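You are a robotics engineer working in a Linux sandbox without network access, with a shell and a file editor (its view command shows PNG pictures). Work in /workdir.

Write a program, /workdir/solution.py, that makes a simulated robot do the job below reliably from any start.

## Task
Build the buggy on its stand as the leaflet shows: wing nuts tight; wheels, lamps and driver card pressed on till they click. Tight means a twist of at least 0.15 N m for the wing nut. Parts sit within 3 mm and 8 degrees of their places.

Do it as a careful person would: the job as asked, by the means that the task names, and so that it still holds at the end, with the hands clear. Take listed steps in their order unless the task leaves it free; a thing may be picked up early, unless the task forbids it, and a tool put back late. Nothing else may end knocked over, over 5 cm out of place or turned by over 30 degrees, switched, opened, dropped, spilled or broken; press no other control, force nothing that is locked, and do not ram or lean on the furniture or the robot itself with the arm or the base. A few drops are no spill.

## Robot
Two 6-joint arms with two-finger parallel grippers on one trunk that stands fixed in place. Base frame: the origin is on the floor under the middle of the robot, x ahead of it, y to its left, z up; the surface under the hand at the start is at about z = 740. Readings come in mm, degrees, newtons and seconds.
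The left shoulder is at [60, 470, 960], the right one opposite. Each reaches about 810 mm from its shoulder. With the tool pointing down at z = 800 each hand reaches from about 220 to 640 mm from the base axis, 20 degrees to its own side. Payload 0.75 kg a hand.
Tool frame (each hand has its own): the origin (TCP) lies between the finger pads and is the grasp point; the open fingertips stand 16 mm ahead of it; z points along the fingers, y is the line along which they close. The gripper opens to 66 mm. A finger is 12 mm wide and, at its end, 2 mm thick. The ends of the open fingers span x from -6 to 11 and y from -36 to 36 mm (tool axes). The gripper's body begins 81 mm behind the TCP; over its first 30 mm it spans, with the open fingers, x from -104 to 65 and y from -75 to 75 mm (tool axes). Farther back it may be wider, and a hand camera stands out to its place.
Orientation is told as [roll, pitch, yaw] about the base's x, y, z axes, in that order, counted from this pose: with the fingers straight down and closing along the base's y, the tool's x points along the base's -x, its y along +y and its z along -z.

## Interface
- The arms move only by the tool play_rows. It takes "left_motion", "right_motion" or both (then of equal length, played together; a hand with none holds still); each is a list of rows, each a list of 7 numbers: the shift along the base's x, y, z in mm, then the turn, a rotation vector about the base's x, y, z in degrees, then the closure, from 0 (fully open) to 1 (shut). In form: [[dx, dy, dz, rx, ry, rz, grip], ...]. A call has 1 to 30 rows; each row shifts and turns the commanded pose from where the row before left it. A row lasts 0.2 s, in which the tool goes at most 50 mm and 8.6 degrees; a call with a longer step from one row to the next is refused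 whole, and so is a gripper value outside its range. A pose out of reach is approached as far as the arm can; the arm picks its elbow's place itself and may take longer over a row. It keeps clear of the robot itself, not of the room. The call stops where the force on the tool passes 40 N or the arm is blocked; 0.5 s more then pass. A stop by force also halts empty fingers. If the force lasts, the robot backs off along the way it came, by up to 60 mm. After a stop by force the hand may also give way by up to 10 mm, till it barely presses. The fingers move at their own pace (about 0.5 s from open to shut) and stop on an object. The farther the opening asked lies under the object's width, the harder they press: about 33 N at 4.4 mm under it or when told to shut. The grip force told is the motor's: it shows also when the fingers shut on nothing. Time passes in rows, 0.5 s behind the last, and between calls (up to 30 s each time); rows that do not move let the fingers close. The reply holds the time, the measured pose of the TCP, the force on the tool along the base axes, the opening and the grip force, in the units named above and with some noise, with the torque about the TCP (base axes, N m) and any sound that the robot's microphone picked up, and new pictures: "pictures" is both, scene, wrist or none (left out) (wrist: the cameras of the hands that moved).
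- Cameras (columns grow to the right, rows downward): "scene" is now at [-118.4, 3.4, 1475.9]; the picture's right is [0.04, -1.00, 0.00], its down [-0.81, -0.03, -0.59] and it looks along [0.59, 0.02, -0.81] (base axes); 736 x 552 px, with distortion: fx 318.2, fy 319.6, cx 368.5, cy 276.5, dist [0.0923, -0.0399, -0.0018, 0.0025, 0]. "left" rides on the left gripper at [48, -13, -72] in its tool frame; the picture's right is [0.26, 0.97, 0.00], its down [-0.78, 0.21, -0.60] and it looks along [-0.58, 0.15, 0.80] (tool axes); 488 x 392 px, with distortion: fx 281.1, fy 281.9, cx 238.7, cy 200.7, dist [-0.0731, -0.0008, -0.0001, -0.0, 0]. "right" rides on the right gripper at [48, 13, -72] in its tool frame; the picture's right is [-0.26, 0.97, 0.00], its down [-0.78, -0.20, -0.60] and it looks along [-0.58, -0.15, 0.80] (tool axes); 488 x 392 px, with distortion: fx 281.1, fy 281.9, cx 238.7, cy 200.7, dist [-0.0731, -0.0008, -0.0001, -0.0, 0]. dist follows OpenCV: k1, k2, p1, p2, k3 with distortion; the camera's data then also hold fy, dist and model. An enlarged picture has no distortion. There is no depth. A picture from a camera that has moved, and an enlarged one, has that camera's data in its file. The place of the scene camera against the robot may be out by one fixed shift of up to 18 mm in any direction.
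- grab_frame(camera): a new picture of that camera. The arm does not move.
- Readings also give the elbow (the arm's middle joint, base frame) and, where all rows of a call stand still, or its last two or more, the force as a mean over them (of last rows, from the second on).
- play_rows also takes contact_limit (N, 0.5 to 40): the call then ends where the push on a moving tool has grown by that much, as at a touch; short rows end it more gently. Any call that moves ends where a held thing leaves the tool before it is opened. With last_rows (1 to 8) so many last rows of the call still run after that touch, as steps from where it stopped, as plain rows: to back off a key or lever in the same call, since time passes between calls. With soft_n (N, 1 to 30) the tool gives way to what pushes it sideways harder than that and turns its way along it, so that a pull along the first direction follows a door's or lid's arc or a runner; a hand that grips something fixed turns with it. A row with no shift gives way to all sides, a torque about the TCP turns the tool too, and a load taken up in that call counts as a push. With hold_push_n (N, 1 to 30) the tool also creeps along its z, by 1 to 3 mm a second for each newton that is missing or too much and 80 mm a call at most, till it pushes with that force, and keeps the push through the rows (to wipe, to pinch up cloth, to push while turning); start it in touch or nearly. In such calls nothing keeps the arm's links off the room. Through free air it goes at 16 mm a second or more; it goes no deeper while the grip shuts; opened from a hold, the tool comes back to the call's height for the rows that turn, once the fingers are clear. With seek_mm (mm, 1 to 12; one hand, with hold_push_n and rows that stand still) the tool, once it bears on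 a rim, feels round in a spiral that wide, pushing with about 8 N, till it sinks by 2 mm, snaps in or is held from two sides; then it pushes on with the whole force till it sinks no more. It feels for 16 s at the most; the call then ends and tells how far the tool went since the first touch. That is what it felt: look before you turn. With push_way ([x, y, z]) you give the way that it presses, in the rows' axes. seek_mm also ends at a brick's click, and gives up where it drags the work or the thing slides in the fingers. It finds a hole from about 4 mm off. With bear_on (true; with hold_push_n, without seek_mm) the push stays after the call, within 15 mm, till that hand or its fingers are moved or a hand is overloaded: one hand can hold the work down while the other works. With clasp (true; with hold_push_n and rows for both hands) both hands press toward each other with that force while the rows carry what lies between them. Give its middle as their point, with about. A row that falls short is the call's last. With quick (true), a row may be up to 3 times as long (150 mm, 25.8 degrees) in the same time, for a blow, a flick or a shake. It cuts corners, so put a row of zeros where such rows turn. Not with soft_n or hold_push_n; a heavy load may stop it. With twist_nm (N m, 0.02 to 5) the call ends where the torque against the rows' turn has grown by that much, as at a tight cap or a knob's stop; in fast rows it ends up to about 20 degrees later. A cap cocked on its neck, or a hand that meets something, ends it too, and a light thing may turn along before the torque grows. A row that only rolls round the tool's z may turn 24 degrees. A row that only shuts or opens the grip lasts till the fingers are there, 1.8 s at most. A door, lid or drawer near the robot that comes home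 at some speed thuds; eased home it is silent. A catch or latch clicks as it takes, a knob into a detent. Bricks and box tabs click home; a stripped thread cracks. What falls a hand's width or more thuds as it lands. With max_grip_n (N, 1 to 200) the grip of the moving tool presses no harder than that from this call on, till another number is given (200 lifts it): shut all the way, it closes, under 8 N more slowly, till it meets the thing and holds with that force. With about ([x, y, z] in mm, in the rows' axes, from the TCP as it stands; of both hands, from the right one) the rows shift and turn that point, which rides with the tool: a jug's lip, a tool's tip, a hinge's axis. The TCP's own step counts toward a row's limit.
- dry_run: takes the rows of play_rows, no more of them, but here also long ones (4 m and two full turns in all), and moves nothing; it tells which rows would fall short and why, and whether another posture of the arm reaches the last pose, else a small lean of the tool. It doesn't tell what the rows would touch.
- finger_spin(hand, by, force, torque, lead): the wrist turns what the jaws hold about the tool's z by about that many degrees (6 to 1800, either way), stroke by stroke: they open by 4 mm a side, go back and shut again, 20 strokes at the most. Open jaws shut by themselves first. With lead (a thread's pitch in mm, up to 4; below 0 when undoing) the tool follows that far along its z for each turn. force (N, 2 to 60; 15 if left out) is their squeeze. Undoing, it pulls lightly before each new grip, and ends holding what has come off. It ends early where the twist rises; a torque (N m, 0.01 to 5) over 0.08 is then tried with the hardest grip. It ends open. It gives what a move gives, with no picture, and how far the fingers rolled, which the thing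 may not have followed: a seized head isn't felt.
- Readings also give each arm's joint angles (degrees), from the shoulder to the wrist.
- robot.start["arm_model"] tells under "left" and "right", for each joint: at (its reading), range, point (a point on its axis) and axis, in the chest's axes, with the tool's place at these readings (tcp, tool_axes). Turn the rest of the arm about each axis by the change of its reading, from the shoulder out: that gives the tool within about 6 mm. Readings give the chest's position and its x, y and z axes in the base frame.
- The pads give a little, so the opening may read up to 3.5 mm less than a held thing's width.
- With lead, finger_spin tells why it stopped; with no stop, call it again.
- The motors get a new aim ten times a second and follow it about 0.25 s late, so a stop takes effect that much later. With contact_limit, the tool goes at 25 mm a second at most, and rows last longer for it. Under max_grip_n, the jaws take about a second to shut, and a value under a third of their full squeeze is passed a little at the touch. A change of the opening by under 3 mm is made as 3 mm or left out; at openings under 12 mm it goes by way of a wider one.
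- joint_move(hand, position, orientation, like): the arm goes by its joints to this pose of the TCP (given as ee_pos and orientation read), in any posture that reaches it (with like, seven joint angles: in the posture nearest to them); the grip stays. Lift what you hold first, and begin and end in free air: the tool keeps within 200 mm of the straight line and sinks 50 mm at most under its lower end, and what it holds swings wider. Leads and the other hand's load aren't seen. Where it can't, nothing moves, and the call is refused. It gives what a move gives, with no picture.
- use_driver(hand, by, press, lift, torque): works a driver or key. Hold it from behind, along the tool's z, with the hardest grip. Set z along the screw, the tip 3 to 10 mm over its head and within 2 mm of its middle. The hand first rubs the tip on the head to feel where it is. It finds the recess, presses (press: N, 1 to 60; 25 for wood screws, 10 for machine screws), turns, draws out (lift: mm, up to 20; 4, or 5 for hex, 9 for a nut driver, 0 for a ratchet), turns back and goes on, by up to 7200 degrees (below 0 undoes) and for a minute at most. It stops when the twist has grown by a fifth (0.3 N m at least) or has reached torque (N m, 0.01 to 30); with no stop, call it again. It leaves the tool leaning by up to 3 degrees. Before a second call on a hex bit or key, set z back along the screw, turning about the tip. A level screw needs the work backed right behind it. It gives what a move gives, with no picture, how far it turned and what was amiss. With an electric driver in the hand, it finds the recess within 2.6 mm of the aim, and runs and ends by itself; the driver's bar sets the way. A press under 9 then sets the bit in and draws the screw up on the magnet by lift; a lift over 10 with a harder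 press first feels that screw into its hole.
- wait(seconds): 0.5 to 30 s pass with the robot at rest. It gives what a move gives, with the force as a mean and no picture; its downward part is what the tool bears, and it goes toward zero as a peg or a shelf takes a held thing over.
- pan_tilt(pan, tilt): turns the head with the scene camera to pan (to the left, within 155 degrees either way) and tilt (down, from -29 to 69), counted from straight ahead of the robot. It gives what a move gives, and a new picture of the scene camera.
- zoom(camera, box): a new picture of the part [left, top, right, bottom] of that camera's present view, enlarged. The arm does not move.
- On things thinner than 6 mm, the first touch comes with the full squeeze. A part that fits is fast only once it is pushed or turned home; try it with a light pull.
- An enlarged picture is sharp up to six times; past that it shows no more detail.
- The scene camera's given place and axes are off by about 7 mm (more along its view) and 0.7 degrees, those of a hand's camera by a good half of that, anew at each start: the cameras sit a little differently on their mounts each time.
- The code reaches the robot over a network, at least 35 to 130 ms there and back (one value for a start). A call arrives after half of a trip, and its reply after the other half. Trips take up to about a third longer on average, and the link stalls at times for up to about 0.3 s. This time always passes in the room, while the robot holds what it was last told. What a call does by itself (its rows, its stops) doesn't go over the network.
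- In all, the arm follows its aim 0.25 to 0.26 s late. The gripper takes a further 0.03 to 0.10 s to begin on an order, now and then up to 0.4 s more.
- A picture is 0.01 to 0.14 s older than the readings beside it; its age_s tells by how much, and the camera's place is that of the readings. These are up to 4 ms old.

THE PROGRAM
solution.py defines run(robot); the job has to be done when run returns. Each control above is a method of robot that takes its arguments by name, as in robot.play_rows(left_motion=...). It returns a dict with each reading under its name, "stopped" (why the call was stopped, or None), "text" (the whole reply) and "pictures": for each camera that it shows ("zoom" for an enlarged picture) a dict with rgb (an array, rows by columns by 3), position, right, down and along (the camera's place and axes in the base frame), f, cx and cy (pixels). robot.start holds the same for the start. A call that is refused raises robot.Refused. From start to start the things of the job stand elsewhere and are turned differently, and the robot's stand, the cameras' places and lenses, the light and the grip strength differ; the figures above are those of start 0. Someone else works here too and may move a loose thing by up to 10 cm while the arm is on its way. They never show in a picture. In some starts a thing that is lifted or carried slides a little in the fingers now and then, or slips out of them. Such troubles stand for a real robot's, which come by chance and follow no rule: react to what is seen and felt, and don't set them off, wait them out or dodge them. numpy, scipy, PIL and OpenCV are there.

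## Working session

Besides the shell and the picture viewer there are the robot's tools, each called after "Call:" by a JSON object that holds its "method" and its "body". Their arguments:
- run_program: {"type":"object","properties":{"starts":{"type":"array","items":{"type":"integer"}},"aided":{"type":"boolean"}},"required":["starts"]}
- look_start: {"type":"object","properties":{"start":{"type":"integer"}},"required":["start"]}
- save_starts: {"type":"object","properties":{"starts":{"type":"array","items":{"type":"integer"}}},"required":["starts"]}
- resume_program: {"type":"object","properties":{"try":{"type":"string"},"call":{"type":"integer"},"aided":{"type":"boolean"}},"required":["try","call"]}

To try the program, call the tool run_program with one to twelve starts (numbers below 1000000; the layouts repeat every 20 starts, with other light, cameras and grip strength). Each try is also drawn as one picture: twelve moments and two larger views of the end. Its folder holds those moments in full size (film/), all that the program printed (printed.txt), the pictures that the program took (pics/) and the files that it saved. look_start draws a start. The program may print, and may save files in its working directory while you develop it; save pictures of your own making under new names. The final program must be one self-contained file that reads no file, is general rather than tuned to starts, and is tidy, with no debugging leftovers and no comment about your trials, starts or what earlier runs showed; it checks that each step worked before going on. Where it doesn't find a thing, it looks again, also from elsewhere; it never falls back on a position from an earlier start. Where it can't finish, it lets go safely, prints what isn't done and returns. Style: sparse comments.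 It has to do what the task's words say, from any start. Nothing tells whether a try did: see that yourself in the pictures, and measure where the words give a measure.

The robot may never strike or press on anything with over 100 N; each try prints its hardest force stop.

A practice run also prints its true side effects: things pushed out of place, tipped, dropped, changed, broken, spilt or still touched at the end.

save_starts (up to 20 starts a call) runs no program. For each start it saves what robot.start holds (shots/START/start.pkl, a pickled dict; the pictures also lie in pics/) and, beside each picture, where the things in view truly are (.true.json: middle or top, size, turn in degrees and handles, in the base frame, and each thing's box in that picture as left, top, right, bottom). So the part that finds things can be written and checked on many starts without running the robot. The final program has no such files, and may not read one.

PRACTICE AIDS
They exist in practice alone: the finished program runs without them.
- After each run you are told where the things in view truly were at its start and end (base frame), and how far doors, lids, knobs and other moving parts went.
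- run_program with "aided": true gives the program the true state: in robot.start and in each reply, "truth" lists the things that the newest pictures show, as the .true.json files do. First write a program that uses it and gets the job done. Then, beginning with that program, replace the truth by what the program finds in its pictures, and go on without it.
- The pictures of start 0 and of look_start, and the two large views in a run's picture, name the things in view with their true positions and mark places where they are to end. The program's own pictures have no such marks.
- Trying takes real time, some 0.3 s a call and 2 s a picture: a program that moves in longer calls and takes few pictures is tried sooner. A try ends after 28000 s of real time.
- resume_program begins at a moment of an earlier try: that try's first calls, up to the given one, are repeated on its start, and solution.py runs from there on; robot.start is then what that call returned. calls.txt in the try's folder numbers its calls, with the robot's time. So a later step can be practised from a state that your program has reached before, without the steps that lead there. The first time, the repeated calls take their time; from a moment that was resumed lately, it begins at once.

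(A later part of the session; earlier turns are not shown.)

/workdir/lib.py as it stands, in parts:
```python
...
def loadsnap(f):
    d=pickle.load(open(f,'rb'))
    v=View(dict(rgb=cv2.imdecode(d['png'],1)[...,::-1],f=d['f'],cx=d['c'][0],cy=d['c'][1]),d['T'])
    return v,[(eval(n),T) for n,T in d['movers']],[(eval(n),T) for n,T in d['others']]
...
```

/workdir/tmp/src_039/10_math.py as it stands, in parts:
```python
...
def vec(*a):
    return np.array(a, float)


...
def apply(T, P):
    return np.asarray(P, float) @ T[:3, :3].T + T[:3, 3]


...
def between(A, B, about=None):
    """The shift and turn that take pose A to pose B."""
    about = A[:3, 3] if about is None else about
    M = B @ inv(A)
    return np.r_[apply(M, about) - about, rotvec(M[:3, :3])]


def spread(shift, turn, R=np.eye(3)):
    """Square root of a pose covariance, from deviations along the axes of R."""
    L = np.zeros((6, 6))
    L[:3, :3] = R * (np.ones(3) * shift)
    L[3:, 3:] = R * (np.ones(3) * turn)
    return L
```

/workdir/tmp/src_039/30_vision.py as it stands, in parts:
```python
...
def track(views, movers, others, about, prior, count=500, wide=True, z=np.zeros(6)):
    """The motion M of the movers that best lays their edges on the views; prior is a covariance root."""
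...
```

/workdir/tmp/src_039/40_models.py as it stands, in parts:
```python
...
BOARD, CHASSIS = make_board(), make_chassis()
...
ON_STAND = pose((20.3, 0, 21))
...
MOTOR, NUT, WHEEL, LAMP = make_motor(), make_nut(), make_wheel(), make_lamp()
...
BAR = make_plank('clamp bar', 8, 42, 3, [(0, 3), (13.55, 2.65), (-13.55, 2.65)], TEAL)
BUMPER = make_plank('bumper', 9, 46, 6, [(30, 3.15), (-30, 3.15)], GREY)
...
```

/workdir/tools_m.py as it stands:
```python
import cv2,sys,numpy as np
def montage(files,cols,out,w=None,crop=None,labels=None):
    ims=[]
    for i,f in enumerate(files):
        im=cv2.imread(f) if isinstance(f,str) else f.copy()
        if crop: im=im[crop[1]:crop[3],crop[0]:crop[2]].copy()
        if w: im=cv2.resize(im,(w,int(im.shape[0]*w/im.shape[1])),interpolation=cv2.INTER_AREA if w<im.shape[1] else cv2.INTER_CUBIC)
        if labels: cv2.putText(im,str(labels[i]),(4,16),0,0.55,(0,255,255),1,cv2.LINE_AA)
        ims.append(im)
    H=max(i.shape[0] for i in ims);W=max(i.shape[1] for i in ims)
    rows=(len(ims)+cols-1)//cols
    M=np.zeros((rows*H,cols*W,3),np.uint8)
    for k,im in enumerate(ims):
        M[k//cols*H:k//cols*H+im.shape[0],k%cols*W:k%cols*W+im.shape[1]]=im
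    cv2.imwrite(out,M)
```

```bash
cd /workdir; ls runs/039_start43/ck_* runs/039_start45/ck_* runs/039_start48/ck_* | tr '\n' ' '; echo; grep -E " mount " runs/03[4-9]*/log.txt | cut -c1-150
```

```text
runs/039_start43/ck_1036.pkl runs/039_start43/ck_116.pkl runs/039_start43/ck_118.pkl runs/039_start43/ck_119.pkl runs/039_start43/ck_142.pkl runs/039_start43/ck_144.pkl runs/039_start43/ck_145.pkl runs/039_start43/ck_15.pkl runs/039_start43/ck_165.pkl runs/039_start43/ck_167.pkl runs/039_start43/ck_168.pkl runs/039_start43/ck_189.pkl runs/039_start43/ck_191.pkl runs/039_start43/ck_192.pkl runs/039_start43/ck_211.pkl runs/039_start43/ck_213.pkl runs/039_start43/ck_214.pkl runs/039_start43/ck_232.pkl runs/039_start43/ck_234.pkl runs/039_start43/ck_397.pkl runs/039_start43/ck_432.pkl runs/039_start43/ck_434.pkl runs/039_start43/ck_527.pkl runs/039_start43/ck_548.pkl runs/039_start43/ck_56.pkl runs/039_start43/ck_573.pkl runs/039_start43/ck_671.pkl runs/039_start43/ck_776.pkl runs/039_start43/ck_78.pkl runs/039_start43/ck_80.pkl runs/039_start43/ck_81.pkl runs/039_start43/ck_889.pkl runs/039_start43/ck_917.pkl runs/039_start45/ck_105.pkl runs/039_start45/ck_1054.pkl runs/039_start45/ck_1056.pkl runs/039_start45/ck_107.pkl runs/039_start45/ck_1076.pkl runs/039_start45/ck_108.pkl runs/039_start45/ck_1115.pkl runs/039_start45/ck_1117.pkl runs/039_start45/ck_1121.pkl runs/039_start45/ck_126.pkl runs/039_start45/ck_128.pkl runs/039_start45/ck_129.pkl runs/039_start45/ck_148.pkl runs/039_start45/ck_15.pkl runs/039_start45/ck_150.pkl runs/039_start45/ck_151.pkl runs/039_start45/ck_178.pkl runs/039_start45/ck_180.pkl runs/039_start45/ck_181.pkl runs/039_start45/ck_199.pkl runs/039_start45/ck_201.pkl runs/039_start45/ck_202.pkl runs/039_start45/ck_222.pkl runs/039_start45/ck_224.pkl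 runs/039_start45/ck_329.pkl runs/039_start45/ck_39.pkl runs/039_start45/ck_442.pkl runs/039_start45/ck_444.pkl runs/039_start45/ck_543.pkl runs/039_start45/ck_568.pkl runs/039_start45/ck_591.pkl runs/039_start45/ck_592.pkl runs/039_start45/ck_623.pkl runs/039_start45/ck_63.pkl runs/039_start45/ck_646.pkl runs/039_start45/ck_65.pkl runs/039_start45/ck_650.pkl runs/039_start45/ck_66.pkl runs/039_start45/ck_668.pkl runs/039_start45/ck_689.pkl runs/039_start45/ck_697.pkl runs/039_start45/ck_727.pkl runs/039_start45/ck_747.pkl runs/039_start45/ck_756.pkl runs/039_start45/ck_779.pkl runs/039_start45/ck_781.pkl runs/039_start45/ck_783.pkl runs/039_start45/ck_808.pkl runs/039_start45/ck_814.pkl runs/039_start45/ck_815.pkl runs/039_start45/ck_864.pkl runs/039_start45/ck_870.pkl runs/039_start45/ck_871.pkl runs/039_start45/ck_912.pkl runs/039_start45/ck_916.pkl runs/039_start45/ck_918.pkl runs/039_start48/ck_117.pkl runs/039_start48/ck_119.pkl runs/039_start48/ck_120.pkl runs/039_start48/ck_145.pkl runs/039_start48/ck_147.pkl runs/039_start48/ck_148.pkl runs/039_start48/ck_15.pkl runs/039_start48/ck_170.pkl runs/039_start48/ck_172.pkl runs/039_start48/ck_173.pkl runs/039_start48/ck_202.pkl runs/039_start48/ck_204.pkl runs/039_start48/ck_205.pkl runs/039_start48/ck_223.pkl runs/039_start48/ck_225.pkl runs/039_start48/ck_226.pkl runs/039_start48/ck_249.pkl runs/039_start48/ck_251.pkl runs/039_start48/ck_364.pkl runs/039_start48/ck_382.pkl runs/039_start48/ck_384.pkl runs/039_start48/ck_476.pkl runs/039_start48/ck_497.pkl runs/039_start48/ck_513.pkl runs/039_start48/ck_53.pkl runs/039_start48/ck_552.pkl runs/039_start48/ck_572.pkl runs/039_start48/ck_598.pkl runs/039_start48/ck_77.pkl runs/039_start48/ck_79.pkl runs/039_start48/ck_80.pkl runs/039_start48/ck_836.pkl 
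runs/034_start11/log.txt:0 0s mount left [5.9 -1.2 -7.1 -0.0 -0.4 0.7] 0.88
runs/034_start11/log.txt:0 0s mount right [-2.4 0.0 9.1 -0.3 -0.3 -0.2] 0.87
runs/034_start14/log.txt:0 0s mount left [0.7 3.3 1.1 0.0 -0.4 0.5] 0.89
runs/034_start14/log.txt:0 0s mount right [1.4 2.9 1.6 -0.5 -0.1 0.1] 0.89
runs/034_start6/log.txt:0 0s mount left [-1.5 0.6 -3.7 0.5 -0.9 0.2] 0.87
runs/034_start6/log.txt:0 0s mount right [-6.3 -5.8 6.0 -0.4 -0.7 -0.0] 0.84
runs/034_start9/log.txt:0 0s mount left [2.5 1.2 -2.3 -0.4 -0.6 0.4] 0.87
runs/034_start9/log.txt:0 0s mount right [3.8 -4.2 -3.7 -0.2 -0.3 -0.2] 0.90
runs/035_start27/log.txt:0 0s mount left [-2.1 -0.8 4.0 0.1 -0.2 0.2] 0.90
runs/035_start27/log.txt:0 0s mount right [-1.1 0.5 -1.0 -0.1 -0.8 -0.6] 0.89
runs/035_start29/log.txt:0 0s mount left [1.8 -1.7 -4.6 0.5 -0.5 0.1] 0.90
runs/035_start29/log.txt:0 0s mount right [5.3 2.9 -3.1 -0.3 -0.5 -0.1] 0.87
runs/035_start31/log.txt:0 0s mount left [-6.7 0.4 5.9 0.1 -0.5 -0.1] 0.90
runs/035_start31/log.txt:0 0s mount right [0.7 -2.9 -4.1 -0.1 -0.6 0.1] 0.86
runs/035_start34/log.txt:0 0s mount left [-2.0 0.8 -0.7 0.8 -0.7 -0.1] 0.90
runs/035_start34/log.txt:0 0s mount right [1.2 -0.7 5.1 0.4 -0.3 0.1] 0.86
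runs/036_start21/log.txt:0 0s mount left [2.1 -3.5 -3.0 -0.0 -0.9 0.6] 0.88
runs/036_start21/log.txt:0 0s mount right [0.5 1.2 3.1 0.0 -0.1 -0.0] 0.93
runs/036_start26/log.txt:0 0s mount left [-1.6 0.6 2.1 0.6 -0.5 0.3] 0.88
runs/036_start26/log.txt:0 0s mount right [7.2 4.6 -4.8 0.0 -0.8 -0.3] 0.84
runs/036_start33/log.txt:0 0s mount left [2.2 0.7 -1.8 -0.1 -0.4 0.2] 0.82
runs/036_start33/log.txt:0 0s mount right [-2.4 -2.2 7.9 -0.2 -0.6 0.1] 0.92
runs/036_start38/log.txt:0 0s mount left [1.4 1.9 -2.6 0.5 -0.4 0.3] 0.91
runs/036_start38/log.txt:0 0s mount right [-3.8 -0.0 1.7 -0.1 -0.1 -0.3] 0.88
runs/037_start22/log.txt:0 0s mount left [3.0 -5.2 1.7 0.5 -0.5 0.1] 0.92
runs/037_start22/log.txt:0 0s mount right [5.5 5.8 -1.3 -0.4 -0.5 0.1] 0.86
runs/037_start24/log.txt:0 0s mount left [-0.5 7.2 -2.2 0.3 -0.5 -0.2] 0.82
runs/037_start24/log.txt:0 0s mount right [-0.9 -5.9 0.0 -0.2 -0.6 -0.5] 0.93
runs/037_start28/log.txt:0 0s mount left [8.0 -1.6 -6.3 0.1 -0.3 0.5] 0.88
runs/037_start28/log.txt:0 0s mount right [0.3 -5.3 2.2 -0.5 -0.5 -0.4] 0.90
runs/037_start58/log.txt:0 0s mount left [6.1 -1.6 -7.1 0.5 -0.8 0.0] 0.90
runs/037_start58/log.txt:0 0s mount right [-3.8 -1.9 1.7 -0.2 -0.3 -0.2] 0.87
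runs/038_start40/log.txt:0 0s mount left [6.2 2.2 -5.2 0.3 -0.5 0.5] 0.84
runs/038_start40/log.txt:0 0s mount right [-5.2 0.4 6.1 -0.8 -0.8 -0.4] 0.94
runs/038_start42/log.txt:0 0s mount left [-0.6 0.9 2.3 0.3 -0.6 0.2] 0.94
runs/038_start42/log.txt:0 0s mount right [-2.0 -0.1 -2.4 -0.1 -0.2 0.1] 0.84
runs/038_start51/log.txt:0 0s mount left [-0.2 1.8 -7.6 0.4 -0.4 0.3] 0.90
runs/038_start51/log.txt:0 0s mount right [5.8 1.4 -5.9 -0.4 -0.4 -0.1] 0.87
runs/038_start78/log.txt:0 0s mount left [-2.2 4.5 4.4 0.1 -0.6 0.4] 0.88
runs/038_start78/log.txt:0 0s mount right [-0.6 -0.1 3.7 -0.2 -0.4 -0.1] 0.89
runs/039_start43/log.txt:0 0s mount left [2.6 -0.4 -7.8 0.3 -0.3 0.6] 0.91
runs/039_start43/log.txt:0 0s mount right [-1.6 0.4 -1.2 0.3 -0.3 1.1] 0.86
runs/039_start44/log.txt:0 0s mount left [-5.9 3.0 2.6 0.5 0.0 -0.0] 0.93
runs/039_start44/log.txt:0 0s mount right [2.2 4.2 2.2 -0.4 0.1 -0.3] 0.92
runs/039_start45/log.txt:0 0s mount left [-1.8 -0.2 6.3 0.5 -0.2 0.4] 0.93
runs/039_start45/log.txt:0 0s mount right [0.6 -4.9 -1.4 0.2 -0.1 0.1] 0.92
runs/039_start48/log.txt:0 0s mount left [5.6 -1.1 -3.6 -0.1 -0.4 0.3] 0.92
runs/039_start48/log.txt:0 0s mount right [-4.6 -2.9 8.3 -0.1 -0.4 -0.5] 0.88
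```

```bash
cd /workdir; sed -n 1,100p src/40_models.py
```

```text
# ---------------------------------------------------------------- the kit
# Lengths are in mm. The world frame is the board's: origin on the middle of the mat, x away from the robot.

BLUE, TAN, DARK, TYRE, RED = (65, 100, 150), (190, 170, 120), (58, 58, 64), (48, 46, 46), (130, 36, 42)
YELLOW, STEEL, WHITE, TEAL = (218, 172, 38), (125, 128, 133), (210, 208, 202), (64, 136, 141)
GREEN, AMBER, GREY, HOLE = (55, 120, 75), (215, 118, 30), (92, 92, 98), (18, 20, 24)
GOLD, PINK, TABLE, GRIPPER = (225, 185, 70), (130, 100, 112), (122, 122, 124), (40, 40, 43)
MAT, TABLE_Z, MAT_HEIGHT = vec(170, 420), -9.0, 749.0
MAST_HOLDER = vec(116.2, -341, 0)
BOTH = (1, -1)


def walls(x, y, hx, hy, wx, wy, h, colour):
    return [box(x - hx, x + hx, y - hy, y - hy + wy, 0, h, colour), box(x - hx, x + hx, y + hy - wy, y + hy, 0, h, colour),
            box(x - hx, x - hx + wx, y - hy + wy, y + hy - wy, 0, h, colour),
            box(x + hx - wx, x + hx, y - hy + wy, y + hy - wy, 0, h, colour)]


def block(x, y, hx, hy, z0, z1, colour, **kw):
    return box(x - hx, x + hx, y - hy, y + hy, z0, z1, colour, **kw)


def rounded(x0, x1, hy, z0, z1, c, colour):
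    def ring(i, z):
        a, b, y, k = x0 + i, x1 - i, hy - i, c - 0.586 * i
        return [(a + k, -y, z), (b - k, -y, z), (b, k - y, z), (b, y - k, z), (b - k, y, z), (a + k, y, z), (a, y - k, z),
                (a, k - y, z)]
    solid = Solid([ring(c, z0), ring(0, z0 + c), ring(0, z1 - c), ring(c, z1)], colour)
    solid.smooth[:] = True
    return solid


def make_board():
    solids = [block(0, 0, *MAT, -0.3, 0, BLUE), block(0, 0, *MAT, TABLE_Z, -0.3, TAN, trust=0.1),
              rod(MAST_HOLDER, 10, 0, 15.7, TAN)]
    for s in BOTH:
        solids += [block(20.3 + s * 109.2, 0, 3.6, 20, 0, 20, TAN), block(20.3, s * 49.3, 20, 2.9, 0, 20, TAN),
                   block(35.6 + s * 3.5, -351.2, 2, 17, 0, 7.7, TAN), block(18.3, 341.3 + s * 25.1, 48.3, 3, 0, 8, TAN)]
        solids += [block(x + s * 16, y, 1.7, 11, 0, 5, TAN, trust=0.2) for x in (-102, -12) for y in (134.2, -134.2)]
    return Shape(solids, [[(x, -400, 0), (x, 400, 0)] for x in range(-160, 161, 20)] +
                 [[(-160, y, 0), (160, y, 0)] for y in range(-400, 401, 20)])


def make_chassis():
    solids = [block(0, 0, 105.2, 46, -4, 0, TAN), rod((91.9, 0), 8, 0, 15, DARK), rod((91.9, 0), 4.4, 15, 15.02, HOLE)]
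    solids += walls(-18.15, 0, 4.8, 18.8, 3.3, 2, 7.7, (250, 248, 240)) + walls(15.1, 0, 11.85, 16.3, 2.5, 2.5, 9.85, DARK)
    for a in BOTH:
        solids += [block(a * 55.5, 0, 5.8, 17.9, 0, 21.5, DARK), rod((a * 55.5, 0), 2.5, 21.5, 39, STEEL, sides=12, trust=0.5),
                   rod((-94.7, a * 30), 2.45, 0, 18.5, (110, 110, 110), sides=12, trust=0.5)]
        for b in BOTH:
            solids += walls(a * 41.85, b * 33.2, 34.95, 12.65, 2.6, 2.6, 5.6, DARK)
            solids.append(rod((a * 55.5, b * 13.55), 2, 21.5, 28, STEEL, sides=12, trust=0.2))
    return Shape(solids, spikes=[(a * 55.5, 0, 36.5, 2.5) for a in BOTH] + [(-94.7, a * 30, 16, 2.5) for a in BOTH])


BOARD, CHASSIS = make_board(), make_chassis()
TABLE_TOP = Shape([box(-220, 500, -700, 680, -40, TABLE_Z, TABLE, trust=0)])
ON_STAND = pose((20.3, 0, 21))


def turns(axis, step, span=360):
    return [rot(axis * a) for a in np.arange(0, span, step)]


class Kind:
    """A type of part.

    rests: the ways it lies on a flat, of which the first `steady` are fit to set it down in.
    pinches: (point, closing axis, width, how far the fingertips pass the point).
    twins: turns that leave it the same.
    keys: the points that have to line up with its seat.
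    """

    def __init__(self, name, solids, rests, steady, pinches, twins=(np.eye(3),), axis=None, keys=((0, 0, 0),), **looks):
        self.name, self.steady, self.pinches, self.axis = name, steady, pinches, axis
        self.shape = Shape(solids, **looks)
        self.twins, self.keys = np.array([pose(R=R) for R in twins]), vec(*keys)
        self.outline = skin(box(*np.c_[self.shape.lo, self.shape.hi].ravel(), DARK), 6)
        self.rests = [pose(-(R @ solids[0].centre) * (1, 1, 0) - Z * (self.shape.points @ R[2]).min(), R) for R in rests]

    def turn(self, A, B):
        """The least angle between two poses of such a part."""
        trace = np.einsum('ij,nji->n', A[:3, :3].T @ B[:3, :3], self.twins[:, :3, :3]).max()
        return math.degrees(math.acos(np.clip((trace - 1) / 2, -1, 1)))


def make_motor():
    t = np.linspace(-1, 1, 5) * math.asin(0.77)
    can = [(10 * s * math.sin(a), 10 * s * math.cos(a)) for s in BOTH for a in t]
    solids = [rounded(-10.9, 26, 9.35, -11.2, 11.2, 1.2, YELLOW), box(42.7, 46.1, -8.3, 8.3, -10.2, 10.2, WHITE, trust=0.4),
              prism(can, 26, 45, (138, 152, 162), 'x', curved=True, trust=0.4),
              prism(can, 45, 50.2, (150, 154, 156), 'x', curved=True, trust=0.4),
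              rod((0, 0), 4.5, 50.2, 52.4, (150, 154, 156), 'x', sides=12, trust=0.3),
              rod((0, 0), 4.2, 9.35, 14.5, (180, 135, 20), 'y', sides=16),
              lathe((0, 0), [(2.7, 14.5), (2.7, 22), (2, 23.2)], (195, 190, 190), 'y', sides=12)]
    pinches = [((x, 0, z), Y, 18.7, 0) for x, h in ((13, 2), (20, 2), (21, 5.5), (-6, 6.5)) for z in (-h, h)]
    pinches += [((35.5, 0, 0), Y, 15.4, 1), ((18, 0, 0), Z, 22.4, 2)]
    return Kind('motor', solids, [np.eye(3), rot(X * 180), rot(X * 90), rot(Y * -90), rot(X * -55), rot(X * -125)], 3, pinches,
                keys=[(-10, 0, 0), (46, 0, 0)])
```

```bash
cd /workdir; awk '$1>=543 && $1<=760' runs/039_start45/log.txt | grep -E " push |ENTERED|SOUND| leg |thumb|STOP|PLACED|chassis" | cut -c1-190 | head -90
```

```text
543 930s chassis [0.0 0.2 -0.1 0.1 -0.1 -1.6] 0.51 267.66
543 930s leg wheel left 0.01 True lean 6.90 open 66.00 [0.0 0.0 1.0]
557 948s chassis [0.1 0.5 -0.1 0.0 -0.1 -2.4] 0.56 137.02
559 950s chassis [0.1 0.9 -0.1 -0.1 -0.1 -2.3] 0.59 128.99
562 952s chassis [0.1 0.5 -0.1 0.1 -0.1 -2.3] 0.57 128.01
564 953s chassis [0.3 0.8 -0.0 0.1 -0.0 -2.5] 0.56 125.13
566 955s chassis [0.3 0.8 -0.1 0.1 -0.1 -2.6] 0.57 126.92
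568 956s chassis [0.1 -0.3 -0.0 0.2 0.1 -2.1] 0.61 131.60
568 956s ENTERED rear left wheel 0
569 957s thumb right 0.16 [85.9 -215.0 0.3] lean 12.00
577 966s thumb off [0.3 0.6 1.5 0.0 -0.2 0.1]
579 968s push 6 gone [0.9 -1.8 -0.2] F [-10.7 15.2 7.1] [10.7 8.0 13.2] [-1.8 -1.3 0.2]
581 970s push 9 gone [1.3 -2.5 -0.5] F [-2.2 11.7 10.8] [3.8 1.1 14.4] [-2.1 -1.9 0.3]
583 971s push 12 gone [1.5 -3.0 -0.5] F [-11.4 20.6 11.6] [8.6 2.1 15.7] [-2.1 -2.1 0.2]
585 973s push 15 gone [1.6 -3.5 -0.3] F [-13.5 25.5 12.8] [5.7 -2.8 17.6] [-2.0 -2.4 0.1]
586 974s SOUND ['snap']
586 974s push 18 gone [2.0 -5.9 -0.4] F [-5.9 19.5 10.3] [4.4 -1.5 18.0] [-1.2 -2.9 0.1]
592 980s chassis [0.3 -0.5 0.0 0.1 0.0 -1.9] 0.56 217.87
592 980s PLACED rear left wheel [0.6 -0.0 -0.8 0.4 2.1 -0.3] out 0.13 0.54 139.82
592 980s PLACED rear left wheel [0.4 0.2 -0.2 0.2 1.6 -0.2] out 0.26 0.54 140.16
592 980s PLACED rear left wheel [0.7 4.8 -0.2 0.4 1.5 -0.4] out 4.95 0.13 138.08
592 980s leg wheel left 2.05 True lean 13.94 open 66.00 [0.0 0.0 1.0]
603 1001s chassis [0.4 0.6 -0.1 -0.1 -0.1 -2.0] 0.65 195.23
605 1003s chassis [0.3 1.1 0.0 -0.1 -0.1 -2.2] 0.62 209.36
613 1010s chassis [0.4 1.8 -0.1 -0.1 -0.1 -1.4] 0.57 170.81
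615 1012s chassis [0.6 1.5 -0.2 -0.1 0.0 -1.0] 0.59 196.34
621 1017s chassis [0.7 2.0 -0.1 -0.0 -0.1 -0.9] 0.60 157.77
623 1018s chassis [0.6 1.8 -0.1 -0.1 -0.1 -0.7] 0.56 161.31
623 1018s ENTERED rear right wheel 4
624 1020s thumb right 0.16 [82.4 -215.0 0.3] lean 12.00
633 1030s thumb off [0.7 0.8 1.5 0.1 -0.1 0.2]
635 1032s push 6 gone [-0.1 1.5 1.9] F [9.3 -15.1 -3.0] [11.3 8.1 13.8] [-1.3 -0.6 0.3]
637 1033s push 9 gone [-0.5 2.1 2.0] F [6.0 -15.3 -5.3] [2.9 2.3 14.4] [-2.1 -1.5 0.4]
639 1035s push 12 gone [-0.3 3.1 3.4] F [0.5 -12.9 -3.1] [5.2 5.4 15.9] [-2.3 -1.6 0.4]
641 1036s SOUND ['snap']
641 1036s push 15 gone [1.2 5.0 3.8] F [-1.1 -13.8 -2.6] [2.4 3.6 16.1] [-3.5 -2.0 0.3]
647 1043s chassis [0.3 1.5 0.3 -0.1 -0.1 1.0] 0.52 255.99
647 1043s PLACED rear right wheel [0.0 0.3 2.5 -2.3 1.2 0.2] out 0.35 0.53 127.54
647 1043s PLACED rear right wheel [0.0 0.3 2.5 -2.3 1.6 0.2] out 0.34 0.51 128.39
647 1043s PLACED rear right wheel [0.2 -5.9 1.8 -0.2 1.3 -0.6] out 6.11 0.11 143.05
650 1050s chassis [0.3 1.0 0.3 -0.1 -0.1 1.5] 0.56 366.49
650 1050s PLACED rear right wheel [-0.3 -0.2 2.1 -1.8 2.0 0.3] out 0.70 0.70 149.16
650 1050s leg wheel left 0.00 True lean 3.84 open 66.00 [0.0 0.0 1.0]
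661 1066s chassis [0.6 -0.7 1.1 -0.2 0.1 1.2] 0.47 133.96
663 1067s chassis [0.8 -1.1 0.9 -0.2 0.1 0.9] 0.41 130.91
666 1069s chassis [0.9 -1.1 0.7 -0.0 0.1 1.0] 0.40 122.80
668 1071s chassis [0.9 -0.8 0.6 -0.0 0.2 1.4] 0.38 111.73
668 1071s ENTERED front left wheel 0
669 1072s thumb right 0.00 [-43.0 -215.0 0.0] lean 0.00
676 1080s thumb off [-0.9 0.1 0.3 0.2 -0.1 -0.1]
678 1082s push 6 gone [1.0 -3.5 -0.1] F [-7.1 12.9 4.5] [4.9 3.4 27.0] [-0.6 -0.0 -0.1]
680 1084s push 9 gone [1.0 -4.5 -0.3] F [-7.1 17.9 6.3] [-4.5 -7.7 27.5] [-0.6 -0.2 -0.1]
682 1085s push 12 gone [1.3 -5.5 -0.4] F [-6.0 18.0 5.8] [0.8 -2.2 31.8] [-0.4 -0.2 -0.1]
684 1087s SOUND ['snap']
684 1087s push 15 gone [1.1 -7.5 -0.6] F [-5.4 19.8 5.8] [0.5 -4.9 30.9] [-0.4 -0.2 -0.1]
691 1093s chassis [0.9 1.1 0.0 -0.1 -0.0 0.6] 0.29 205.22
691 1093s PLACED front left wheel [0.1 -4.0 -0.4 -1.9 0.3 -0.1] out -3.49 0.48 128.84
691 1093s PLACED front left wheel [-0.5 2.7 -0.7 -0.4 -0.0 -0.0] out 2.80 0.04 124.30
691 1093s PLACED front left wheel [-0.3 7.6 -1.1 1.2 -0.2 0.5] out 7.96 0.04 123.87
694 1100s chassis [0.7 0.9 0.1 -0.1 -0.0 0.9] 0.36 228.06
694 1100s PLACED front left wheel [-0.5 -6.0 0.0 -1.5 -0.9 0.2] out -5.64 0.49 148.98
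694 1100s PLACED front left wheel [-0.5 2.2 -0.6 0.3 -0.9 0.3] out 2.32 0.07 141.25
694 1100s PLACED front left wheel [-0.9 9.8 -0.8 -0.6 -0.6 1.5] out 10.32 0.09 122.78
697 1109s chassis [0.4 0.1 0.0 0.0 0.0 1.7] 0.32 35.83
697 1109s PLACED front left wheel [0.4 -4.8 0.1 -3.8 -0.0 -1.2] out -3.69 0.73 77.60
697 1109s PLACED front left wheel [0.1 2.7 -0.2 -1.0 0.1 0.3] out 2.98 0.08 102.30
697 1109s PLACED front left wheel [0.0 5.7 -0.1 -0.1 -0.1 -0.1] out 5.72 0.07 106.33
697 1109s leg wheel left 0.06 True lean 7.06 open 66.00 [0.0 0.0 1.0]
711 1131s chassis [1.3 -0.0 0.9 -0.1 -0.1 0.5] 0.19 332.22
714 1133s chassis [1.0 -0.3 1.2 -0.1 0.1 1.1] 0.23 347.50
719 1136s chassis [-0.7 -0.2 1.6 -0.2 -0.6 -0.7] 0.46 319.68
724 1141s chassis [-0.7 -0.1 1.8 -0.3 -0.5 -1.0] 0.47 325.07
727 1143s chassis [-0.7 0.1 1.5 -0.2 -0.4 -0.9] 0.47 325.36
727 1143s ENTERED front right wheel 1
728 1144s thumb right 0.20 [-44.7 -250.0 0.0] lean 0.00
734 1152s thumb off [0.3 0.2 0.3 -0.0 -0.2 -0.0]
736 1154s push 6 gone [-0.1 2.4 1.4] F [3.1 -9.9 -6.6] [4.5 3.8 28.0] [0.4 0.3 -0.0]
738 1155s push 9 gone [-0.2 3.0 1.5] F [4.3 -15.2 -5.5] [6.3 4.7 27.1] [0.4 0.3 -0.0]
740 1157s push 12 gone [-0.5 3.4 1.8] F [10.1 -25.0 -4.7] [-0.6 0.8 24.7] [0.4 0.3 -0.0]
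742 1158s SOUND ['snap']
742 1158s push 15 gone [-0.8 4.8 2.4] F [7.5 -24.9 -4.2] [5.5 8.5 24.1] [0.3 0.4 -0.0]
749 1164s chassis [-1.0 0.1 1.0 -0.2 -0.3 -0.7] 0.46 366.48
749 1164s PLACED front right wheel [-0.9 1.7 3.1 -3.6 -1.8 -0.6] out -0.63 0.73 124.04
749 1164s PLACED front right wheel [-0.9 1.7 3.1 -3.6 -2.0 -0.5] out -0.64 0.74 123.10
749 1164s PLACED front right wheel [-1.0 -7.1 3.2 2.5 0.2 0.2] out 7.80 0.20 147.36
753 1171s chassis [-0.6 -0.0 0.5 -0.2 -0.3 -0.7] 0.46 432.51
753 1171s PLACED front right wheel [-1.3 1.6 3.1 -3.6 -0.8 -0.5] out -0.49 0.72 126.09
753 1171s PLACED front right wheel [-1.3 1.5 3.0 -3.6 -0.7 -0.6] out -0.41 0.73 126.05
753 1171s PLACED front right wheel [-1.5 -5.0 2.8 2.1 1.3 -0.2] out 5.56 0.24 153.24
756 1181s chassis [0.3 0.8 0.5 -0.1 0.2 -1.0] 0.46 157.55
```

```bash
cd /workdir; for s in 43 48; do echo == $s; grep -nE "slid |BOARD SLID|thumb |TROUBLE|GIVEN" runs/039_start$s/log.txt | tail -22 | cut -c1-170; done; grep -n "def snap" -A14 dev.py; cat lib.py | head -60
```

```text
== 43
1039:982 1516s thumb off [18.4 -39.7 127.0 1.7 -2.3 37.7]
1059:1002 1546s TROUBLE the rear left wheel is not in its seat
1060:1007 1549s BOARD SLID [-7.6 -24.8 0.0 -0.0 0.0 -0.4]
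1100:1027 1581s TROUBLE the wheel was not caught
1125:1036 1601s TROUBLE there is no way to take the wheel
1126:1036 1601s GIVEN UP rear left wheel
1128:1036 1601s thumb left 1.43 [-93.9 0.0 8.0] lean 25.00
1131:1050 1619s thumb off [-3.7 -0.3 -2.0 -1.2 -0.4 -0.6]
1132:1051 1626s slid [67.0 35.8 0.3 -1.4 -0.3 -3.1] w 0.00 F [-7.1 -5.4 -1.4]
1133:1052 1627s slid [98.2 58.7 -0.8 -1.9 -0.4 -2.6] w 0.00 F [1.3 -13.3 -7.5]
1134:1054 1630s BOARD SLID [100.1 61.1 -0.2 0.0 0.0 0.0]
1135:1059 1636s BOARD SLID [-6.0 -35.9 0.7 0.1 -0.1 -5.0]
1136:1059 1636s thumb left 1.43 [-93.9 0.0 8.0] lean 25.00
1139:1073 1651s thumb off [-2.4 -0.8 -1.2 -0.4 -0.0 -0.2]
1140:1074 1654s slid [-3.0 32.8 0.1 -0.0 -0.2 0.0] w 0.00 F [7.7 -11.4 -6.5]
1141:1076 1656s BOARD SLID [0.7 33.0 -0.0 0.0 0.0 0.0]
1142:1081 1662s BOARD SLID [-0.7 -33.0 0.1 -0.0 0.0 -0.0]
1143:1081 1662s thumb left 1.43 [-93.9 0.0 8.0] lean 25.00
1146:1091 1674s thumb off [-1.1 -1.5 -1.2 -0.1 -0.2 -0.2]
1147:1092 1677s slid [-2.2 32.3 0.9 -0.4 -0.4 0.2] w 0.00 F [7.9 -11.5 -5.3]
1148:1094 1679s BOARD SLID [0.7 32.1 -0.0 0.0 0.0 0.0]
1149:1099 1685s BOARD SLID [-0.8 -32.1 0.2 -0.0 0.0 -0.0]
== 48
1086:753 1381s TROUBLE there is no way to take the wheel
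1175:788 1506s TROUBLE there is no way to take the wheel
1270:823 1627s TROUBLE there is no way to take the wheel
1298:835 1682s TROUBLE the wheel is not where it was
1299:835 1682s GIVEN UP rear right wheel
1301:837 1685s thumb left 2.17 [-94.1 0.0 8.0] lean 25.00
1304:848 1699s thumb off [-1.6 -0.8 -0.0 0.1 -0.0 0.2]
1306:849 1705s slid [99.2 -26.2 3.1 -0.9 -0.3 -0.8] w 0.00 F [-11.1 18.3 3.0]
1307:850 1707s slid [105.7 -26.0 -4.1 -1.3 -0.3 -2.0] w 0.00 F [10.7 -24.4 -4.3]
1308:851 1709s slid [108.5 -25.5 -4.1 -1.4 -0.3 -2.4] w 0.00 F [-2.9 -3.2 -2.4]
1309:853 1712s BOARD SLID [109.8 -18.3 -0.8 0.0 0.0 0.0]
1310:858 1718s BOARD SLID [-83.8 38.0 1.1 0.0 -0.0 0.8]
1311:858 1718s thumb left 1.43 [-93.9 0.0 8.0] lean 25.00
1317:871 1733s thumb off [-1.6 -0.4 1.6 0.0 -0.2 -0.1]
1318:872 1739s slid [87.8 -43.1 2.8 -0.5 -0.1 0.2] w 0.00 F [-9.8 15.2 2.2]
1319:874 1741s BOARD SLID [91.1 -36.4 -0.9 0.0 0.0 0.0]
1320:879 1747s BOARD SLID [-67.3 34.6 0.7 -0.0 -0.0 1.6]
1321:879 1747s thumb left 1.43 [-93.9 0.0 8.0] lean 50.00
1324:887 1758s thumb off [-1.5 -1.6 -0.3 -0.4 0.1 -0.1]
1325:888 1762s slid [64.4 -37.8 1.5 -0.1 0.2 0.3] w 0.00 F [-8.7 19.1 6.3]
1326:890 1764s BOARD SLID [68.5 -31.4 -0.6 0.0 0.0 0.0]
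1327:895 1771s BOARD SLID [-67.8 32.0 0.7 -0.0 0.0 -0.0]
27:def snap(v,movers,others,tag):
28-    if not LIVE or not CFG.get('snap',1): return
29-    os.makedirs('dbg',exist_ok=True)
30-    pickle.dump(dict(T=v.T,movers=[(name(s),T) for s,T in movers],others=[(name(s),T) for s,T in others],f=v.f,c=v.c,png=cv2.imencode('.jpg',v.rgb[...,::-1],[1,97])[1]),open('dbg/%04d_%s.pkl'%(N,tag),'wb'))
31-def name(s):
32-    for k,o in G.items():
33-        if o is s: return k
34-        if getattr(o,'shape',None) is s and hasattr(o,'pinches'): return k+'.shape'
35-    for k in (1,-1):
36-        if G['FINGERS'][k] is s: return 'FINGERS[%d]'%k
37-class P(pickle.Pickler):
38-    def persistent_id(s,o):
39-        if o is s.robot: return 'robot'
40-        if isinstance(o,type) or type(o).__name__ in('Kind','Shape'):
41-            for k,v in G.items():
import glob,os,sys
sys.path.insert(0,'/workdir')
import dev
for _f in sorted(glob.glob('/workdir/src/*.py')):
    exec(compile(open(_f).read(),_f,'exec'))
import pickle
from tools_m import montage
np.set_printoptions(precision=2,suppress=True,linewidth=170)
def overlay(v,movers,others=(),scale=1,count=1500):
    im=cv2.resize(v.rgb[...,::-1],None,fx=scale,fy=scale,interpolation=cv2.INTER_CUBIC)
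    e=Edges(v,list(movers),list(others),4,count)
    if e.n:
        met=(e.score*np.exp(-.5*(e.offset/1.5)**2)).max(1)
        for p,m in zip(e.uv,met):
            cv2.circle(im,tuple(int(round(((x+.5)*scale-.5)*16)) for x in p),12,(0,255,0) if m>.4 else (0,0,255),-1,cv2.LINE_AA,4)
    return im
def render(v,things):
    uv=np.stack(np.meshgrid(np.arange(v.w),np.arange(v.h)),-1).reshape(-1,2).astype(float)
    return cast(things,v.T[:3,3],v.rays(uv))[1].reshape(v.h,v.w,3).astype(np.uint8)[...,::-1].copy()
def ortho(v,x0,x1,y0,y1,z,s):
    xs=np.arange(x1,x0,-1/s);ys=np.arange(y1,y0,-1/s)
    P=np.stack(np.broadcast_arrays(xs[:,None],ys[None,:],z),-1).astype(float)
    uv=v.project(P)[0].astype(np.float32)
    return cv2.remap(v.rgb[...,::-1],uv[...,0],uv[...,1],cv2.INTER_CUBIC)
def lastrun(s=None):
    return sorted(glob.glob('/workdir/runs/*_start%s'%('*' if s is None else s)))[-1]
def loadpic(f):
    import json
    d=json.load(open(f[:-4]+'.json')); d['rgb']=cv2.imread(f)[...,::-1].copy(); return d

def loadsnap(f):
    d=pickle.load(open(f,'rb'))
    v=View(dict(rgb=cv2.imdecode(d['png'],1)[...,::-1],f=d['f'],cx=d['c'][0],cy=d['c'][1]),d['T'])
    return v,[(eval(n),T) for n,T in d['movers']],[(eval(n),T) for n,T in d['others']]
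def moves(run):
    out=[]
    with open(glob.glob('/workdir/runs/'+run+'*')[0]+'/moves.pkl','rb') as f:
        while True:
            try: m=pickle.load(f)
            except EOFError: return out
            m['qa']=inverse(m['side'],m['aims'])[0]; J=forward(m['side'],m['after'])[1]
            m['tau']=-(J[:3].T@m['F']/RAD/1000+J[3:].T@m['M']); m['gap']=m['qa'][-1]-m['after']; out.append(m)
def scatter(series,w=460,h=300,title=''):
    im=np.full((h,w,3),255,np.uint8); from plot import COL
    xs=np.concatenate([s[0] for s in series]);ys=np.concatenate([s[1] for s in series])
    x0,x1,y0,y1=*np.percentile(xs,(.3,99.7)),*np.percentile(ys,(.3,99.7))
    def ticks(a,b):
        st=10**np.floor(np.log10((b-a)/2+1e-9)); st*=5 if (b-a)/st>14 else 2 if (b-a)/st>7 else 1
        return np.arange(np.ceil(a/st)*st,b,st)
    fx=lambda x:35+(x-x0)/(x1-x0+1e-9)*(w-45); fy=lambda y:h-18-(y-y0)/(y1-y0+1e-9)*(h-28)
    for y in ticks(y0,y1): cv2.line(im,(30,int(fy(y))),(w,int(fy(y))),(225,225,225)); cv2.putText(im,'%g'%round(y,3),(0,int(fy(y))+3),0,.33,(0,0,0))
    for x in ticks(x0,x1): cv2.line(im,(int(fx(x)),0),(int(fx(x)),h-14),(225,225,225)); cv2.putText(im,'%g'%round(x,3),(int(fx(x))-8,h-3),0,.33,(0,0,0))
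    for k,(x,y) in enumerate(series):
        for a,b in zip(x,y): cv2.circle(im,(int(fx(a)*16),int(fy(b)*16)),24,COL[k%6],-1,cv2.LINE_AA,4)
    cv2.putText(im,title,(40,14),0,.5,(0,0,0)); return im
def ck(path):
    return dev.load('/workdir/runs/'+path,None,globals())[0]
```

```bash
cd /workdir; grep -n "track(" src/*.py | cut -c1-170; sed -n 100,191p src/40_models.py | grep -n "def make_wheel" -A14; sed -n 160,191p src/40_models.py
```

```text
src/30_vision.py:169:def track(views, movers, others, about, prior, count=500, wide=True, z=np.zeros(6)):
src/50_find.py:235:        fit = track([self.view], [(kind.shape, T)], self.known, apply(T, kind.shape.centre), leeway(kind, level, 1.5, 5), 120)
src/70_arm.py:353:        fit = track([view], fingers, [], self.mount[:3, 3], spread(4, 0.6))
src/70_arm.py:370:            fit = track([view], cell.fixed(), cell.things()[2:] + self.body(), about, np.linalg.cholesky(doubt),
src/75_cell.py:72:            view.T = inv(track([view], self.fixed(), [], vec(0, 0, 0), prior, 900).M) @ view.T
src/80_skills.py:14:        fit = track([view], [(kind.shape, T)], around, apply(T, kind.shape.centre), prior, 300)
src/80_skills.py:60:        fit = track([view], [(kind.shape, tool @ inv(arm.taken))], cell.things() + arm.body()[:2], tip, prior, 300)
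src/80_skills.py:78:    fit = track([view], movers, around, ON_STAND[:3, 3], spread((0.5, 0.5, 0.25), (0.15, 0.15, 0.7)), 600)
src/81_fit.py:218:        fit = track([view], [(seat.kind.shape, T)], cell.things(part) + arm.body(), T[:3, 3], spread(0.8 + abs(way), 1.5), 300)
src/82_screw.py:58:            fit = track([view], [(NUT.shape, T)], cell.things(nut) + arm.body(), T[:3, 3], spread((0.7, 0.7, 1.5), (1.5, 1.5, 12)), 300)
20:def make_wheel():
21-    solids = [rod((0, 0), 6.8, -8.9, 8.8, RED, 'y', sides=16), rod((0, 0), 22.4, 5.5, 8.9, RED, 'y', sides=32),
22-              rod((0, 0), 3.2, -8.92, -8.8, (60, 18, 20), 'y', sides=12, trust=0.5)]
23-    for k in range(12):
24-        t = (k + np.linspace(0, 1, 4)) * 30 * RAD
25-        arc = np.c_[np.cos(t), np.sin(t)]
26-        solids.append(prism(np.r_[arc * 26.05, arc[[3, 0]] * 22.3], -7.8, 7.8, TYRE, 'y', curved=True))
27-    return Kind('wheel', solids, [rot(X * -90), np.eye(3), rot(X * 87)], 1, [((0, 0, 0), X, 52, 4)], turns(Y, 15), axis=Y)
28-
29-
30-def make_lamp():
31-    solids = [rod((0, 0), 6.9, 0, 8.85, (198, 196, 192)),
32-              lathe((0, 0), [(6.85, 8.85), (6.5, 12), (5.55, 15), (3.6, 17), (1, 17.8)], AMBER, sides=16)]
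33-    pinches = [((0, 0, 7.5), Y, 14, 1.5), ((0, 0, 8.9), Z, 17.8, 2.5)]
34-    return Kind('lamp', solids, [np.eye(3), rot(Y * 90)], 2, pinches, turns(Z, 15), axis=Z)

MOTOR, NUT, WHEEL, LAMP = make_motor(), make_nut(), make_wheel(), make_lamp()
CARD, BATTERY, MAST = make_card(), make_battery(), make_mast()
BAR = make_plank('clamp bar', 8, 42, 3, [(0, 3), (13.55, 2.65), (-13.55, 2.65)], TEAL)
BUMPER = make_plank('bumper', 9, 46, 6, [(30, 3.15), (-30, 3.15)], GREY)


class Seat:
    """Where a part belongs on the chassis: it enters along `way` and goes in by `travel`.

    room: its sideways play. ledge: how deep it may still be caught. drop: how far it may be left to fall.
    """

    def __init__(self, name, kind, at, travel, R=None, way=-Z, click=False, drop=0.0, room=0.5, ledge=0.0):
        self.name, self.kind, self.T, self.travel, self.way, self.click = name, kind, pose(at, R), travel, way, click
        self.drop, self.room, self.ledge = drop, room, ledge
        self.part, self.fast = None, False


def make_seats():
    """The seats in the leaflet's order."""
    ends, sides = {1: 'rear', -1: 'front'}, {1: 'left', -1: 'right'}
    corners = [(a, b, f'{ends[a]} {sides[b]}') for a in BOTH for b in BOTH]
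    seats = [Seat(f'{name} motor', MOTOR, (a * 62.6, b * 33.2, 11.2), 5.6, np.diag([-a, b, -a * b]), room=1.2) for a, b, name in corners]
    seats += [Seat(f'{ends[a]} clamp bar', BAR, (a * 55.5, 0, 25.4), 16.6) for a in BOTH]
    seats += [Seat(f'{ends[a]} wing nut', NUT, (a * 55.5, 0, 28.4), 10.6, drop=6) for a in BOTH]
    seats += [Seat(f'{name} wheel', WHEEL, (a * 62.6, b * 56.8, 11.2), 8.5, np.diag([b, b, 1]), -b * Y, True)
              for a, b, name in corners]
    seats.append(Seat('bumper', BUMPER, (-94.7, 0, 6), 18.5, drop=8))
    seats += [Seat(f'{sides[b]} lamp', LAMP, (-94.7, b * 30, 12), 6.5, click=True) for b in BOTH]
    return seats + [Seat('driver card', CARD, (-18.15, 0, 0), 7.7, click=True, ledge=1.7),
                    Seat('battery', BATTERY, (15.1, 0, 0), 9.85), Seat('flag mast', MAST, (91.9, 0, 0), 15)]
```

```bash
cd /workdir; cat > t83.py <<'E'
from lib import *
for run in sys.argv[1:]:
    for f in sorted(glob.glob('/workdir/runs/'+run+'/dbg/*_placed.pkl')):
        v,m,o=loadsnap(f)
        if m[0][0] not in (WHEEL.shape,BUMPER.shape): continue
        ch=[T for s,T in o if s is CHASSIS][0]
        on=[(s,T) for s,T in o if s is CHASSIS or s in(MOTOR.shape,BAR.shape) ]
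        rest=[(s,T) for s,T in o if not any(T is U for _,U in on)]+m
        res=[]
        for z0 in (np.zeros(6),vec(0,0,1.2,1.2,0,0),vec(0,0,1.2,-1.2,0,0)):
            fit=track([v],on,rest,ON_STAND[:3,3],spread((0.8,0.8,1.2),(1.5,0.5,1.2)),600,z=z0)
            res.append((fit.quality,fit))
        fit=max(res,key=lambda r:r[0])[1]
        S=fit.M@ch
        h=apply(S,[(0,46,0),(0,-46,0),(105,0,0),(-105,0,0)])[:,2]-21
        print(run,f[-15:-11],between(ON_STAND,S),'h',h,[round(r[0],2) for r in res],int(fit.points))
E
./r t83.py 039_start45 039_start44 038_start40 038_start42 038_start51 038_start78 2>&1 | cut -c1-150
```

```text
039_start45 0592 [ 0.39 -0.13  0.63  0.56  0.44 -2.06] h [ 1.07  0.19 -0.2   1.45] [0.51, 0.51, 0.51] 220
039_start45 0647 [ 0.39  0.78  1.87 -2.87  0.4   1.21] h [-0.43  4.16  1.08  2.65] [0.57, 0.57, 0.58] 238
039_start45 0650 [ 0.25  0.3   1.64 -2.12  0.22  1.36] h [-0.06  3.34  1.19  2.09] [0.58, 0.58, 0.58] 352
039_start45 0691 [ 0.07 -4.38  2.63 -1.78  0.58  1.39] h [1.21 4.06 1.53 3.73] [0.3, 0.5, 0.5] 223
039_start45 0694 [ 0.38  1.02  1.32 -2.35  0.02  0.5 ] h [-0.56  3.21  1.27  1.38] [0.34, 0.36, 0.36] 233
039_start45 0697 [ 0.06 -1.51  0.95  2.33  0.04  3.15] h [ 2.83 -0.92  0.99  0.92] [0.34, 0.33, 0.31] 37
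039_start45 0749 [-1.08  0.06  1.05 -3.19 -0.49 -1.11] h [-1.51  3.61  2.    0.1 ] [0.48, 0.47, 0.48] 371
039_start45 0753 [-0.94  0.39  1.09 -2.56 -0.32 -1.56] h [-0.96  3.14  1.74  0.44] [0.48, 0.48, 0.48] 449
039_start45 0756 [ 0.24  0.15  1.85 -1.83 -0.61 -1.54] h [0.39 3.31 3.01 0.69] [0.48, 0.48, 0.46] 155
039_start45 0783 [-0.24 -0.65  1.65 -1.39  1.   -1.17] h [ 0.52  2.77 -0.16  3.45] [0.45, 0.46, 0.45] 239
039_start44 0685 [ 0.36 -0.28 -0.28 -0.53  0.03 -1.76] h [-0.71  0.15 -0.31 -0.25] [0.55, 0.56, 0.55] 424
039_start44 0724 [-0.28  0.61 -0.01 -0.35 -0.62  0.61] h [-0.3   0.27  1.12 -1.15] [0.57, 0.55, 0.55] 433
039_start44 0767 [ 0.32 -0.62  0.12  0.33  0.05  0.76] h [ 0.39 -0.15  0.03  0.2 ] [0.56, 0.54, 0.53] 206
039_start44 0821 [-0.12  0.99 -0.11  0.42 -0.5  -1.36] h [ 0.23 -0.45  0.8  -1.02] [0.59, 0.58, 0.57] 186
039_start44 0843 [-0.67  0.86  0.17  1.2   0.25 -0.91] h [ 1.13 -0.8  -0.3   0.63] [0.46, 0.47, 0.47] 341
038_start40 0532 [ 0.11 -0.27 -0.13  0.68 -0.24 -1.26] h [ 0.42 -0.68  0.3  -0.56] [0.52, 0.52, 0.52] 451
038_start40 0584 [ 0.2   0.64 -0.48  0.41 -0.35  1.4 ] h [-0.15 -0.81  0.18 -1.13] [0.53, 0.53, 0.53] 430
038_start40 0622 [ 0.13 -0.45 -0.01  0.09  0.32  1.17] h [ 0.07 -0.08 -0.59  0.58] [0.51, 0.5, 0.51] 198
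038_start40 0661 [ 0.17  1.   -0.12  0.15 -0.38  0.3 ] h [-0.   -0.24  0.57 -0.82] [0.61, 0.61, 0.61] 217
038_start40 0686 [0.07 0.16 0.48 0.72 0.56 0.25] h [ 1.06 -0.1  -0.55  1.51] [0.49, 0.5, 0.51] 297
038_start42 0536 [-0.06 -0.14  0.05  0.45 -0.06 -1.83] h [ 0.41 -0.32  0.14 -0.05] [0.54, 0.53, 0.55] 225
038_start42 0579 [-0.74  0.42 -1.23 -0.17 -1.32  0.74] h [-1.38 -1.08  1.18 -3.64] [0.59, 0.59, 0.59] 383
038_start42 0623 [ 0.39 -0.75 -0.28  0.1   0.44  0.61] h [-0.19 -0.36 -1.09  0.53] [0.58, 0.58, 0.58] 204
038_start42 0662 [ 0.18  0.79 -0.03  0.43  0.42  0.16] h [ 0.32 -0.38 -0.8   0.74] [0.49, 0.49, 0.48] 422
038_start42 0684 [ 0.46  0.53 -0.22  0.25  0.24  0.47] h [-0.02 -0.42 -0.65  0.21] [0.48, 0.47, 0.48] 300
038_start42 0686 [ 0.55  0.34 -0.36 -0.24  0.45  0.22] h [-0.55 -0.17 -1.19  0.47] [0.48, 0.47, 0.48] 362
038_start51 0526 [ 0.57  0.15  0.12  0.13  0.4  -1.84] h [ 0.22  0.02 -0.62  0.85] [0.59, 0.58, 0.59] 433
038_start51 0569 [-0.06  0.71 -0.68  0.12 -0.49  0.2 ] h [-0.58 -0.77  0.22 -1.57] [0.44, 0.44, 0.44] 422
038_start51 0609 [ 0.59 -1.02 -0.36  0.04  0.32  0.15] h [-0.33 -0.39 -0.95  0.24] [0.55, 0.57, 0.56] 191
038_start51 0650 [ 0.72  1.24 -0.24  0.27 -0.19 -0.32] h [-0.03 -0.46  0.11 -0.59] [0.55, 0.55, 0.54] 212
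038_start51 0683 [ 0.12  0.4   0.24  0.5   0.78 -0.67] h [ 0.64 -0.16 -1.19  1.68] [0.57, 0.57, 0.57] 210
038_start78 0614 [-0.09 -0.3   0.09  0.45 -0.22 -1.84] h [ 0.45 -0.28  0.47 -0.3 ] [0.53, 0.53, 0.53] 220
038_start78 0659 [-0.61  1.15 -0.64  0.3  -0.71 -0.12] h [-0.4  -0.87  0.66 -1.93] [0.59, 0.59, 0.59] 347
038_start78 0698 [ 0.04 -0.63  0.02  0.13  0.1   0.94] h [ 0.13 -0.09 -0.17  0.2 ] [0.54, 0.55, 0.54] 200
038_start78 0701 [ 0.07 -0.53  0.09  0.19  0.01  0.95] h [ 0.25 -0.06  0.08  0.11] [0.55, 0.55, 0.53] 238
038_start78 0746 [-0.39  0.63 -0.2   0.39 -0.22  0.05] h [ 0.12 -0.52  0.2  -0.61] [0.51, 0.51, 0.51] 367
038_start78 0768 [ 0.22  0.42 -0.11  0.93  0.56  0.07] h [ 0.64 -0.86 -1.13  0.9 ] [0.47, 0.47, 0.48] 337
```

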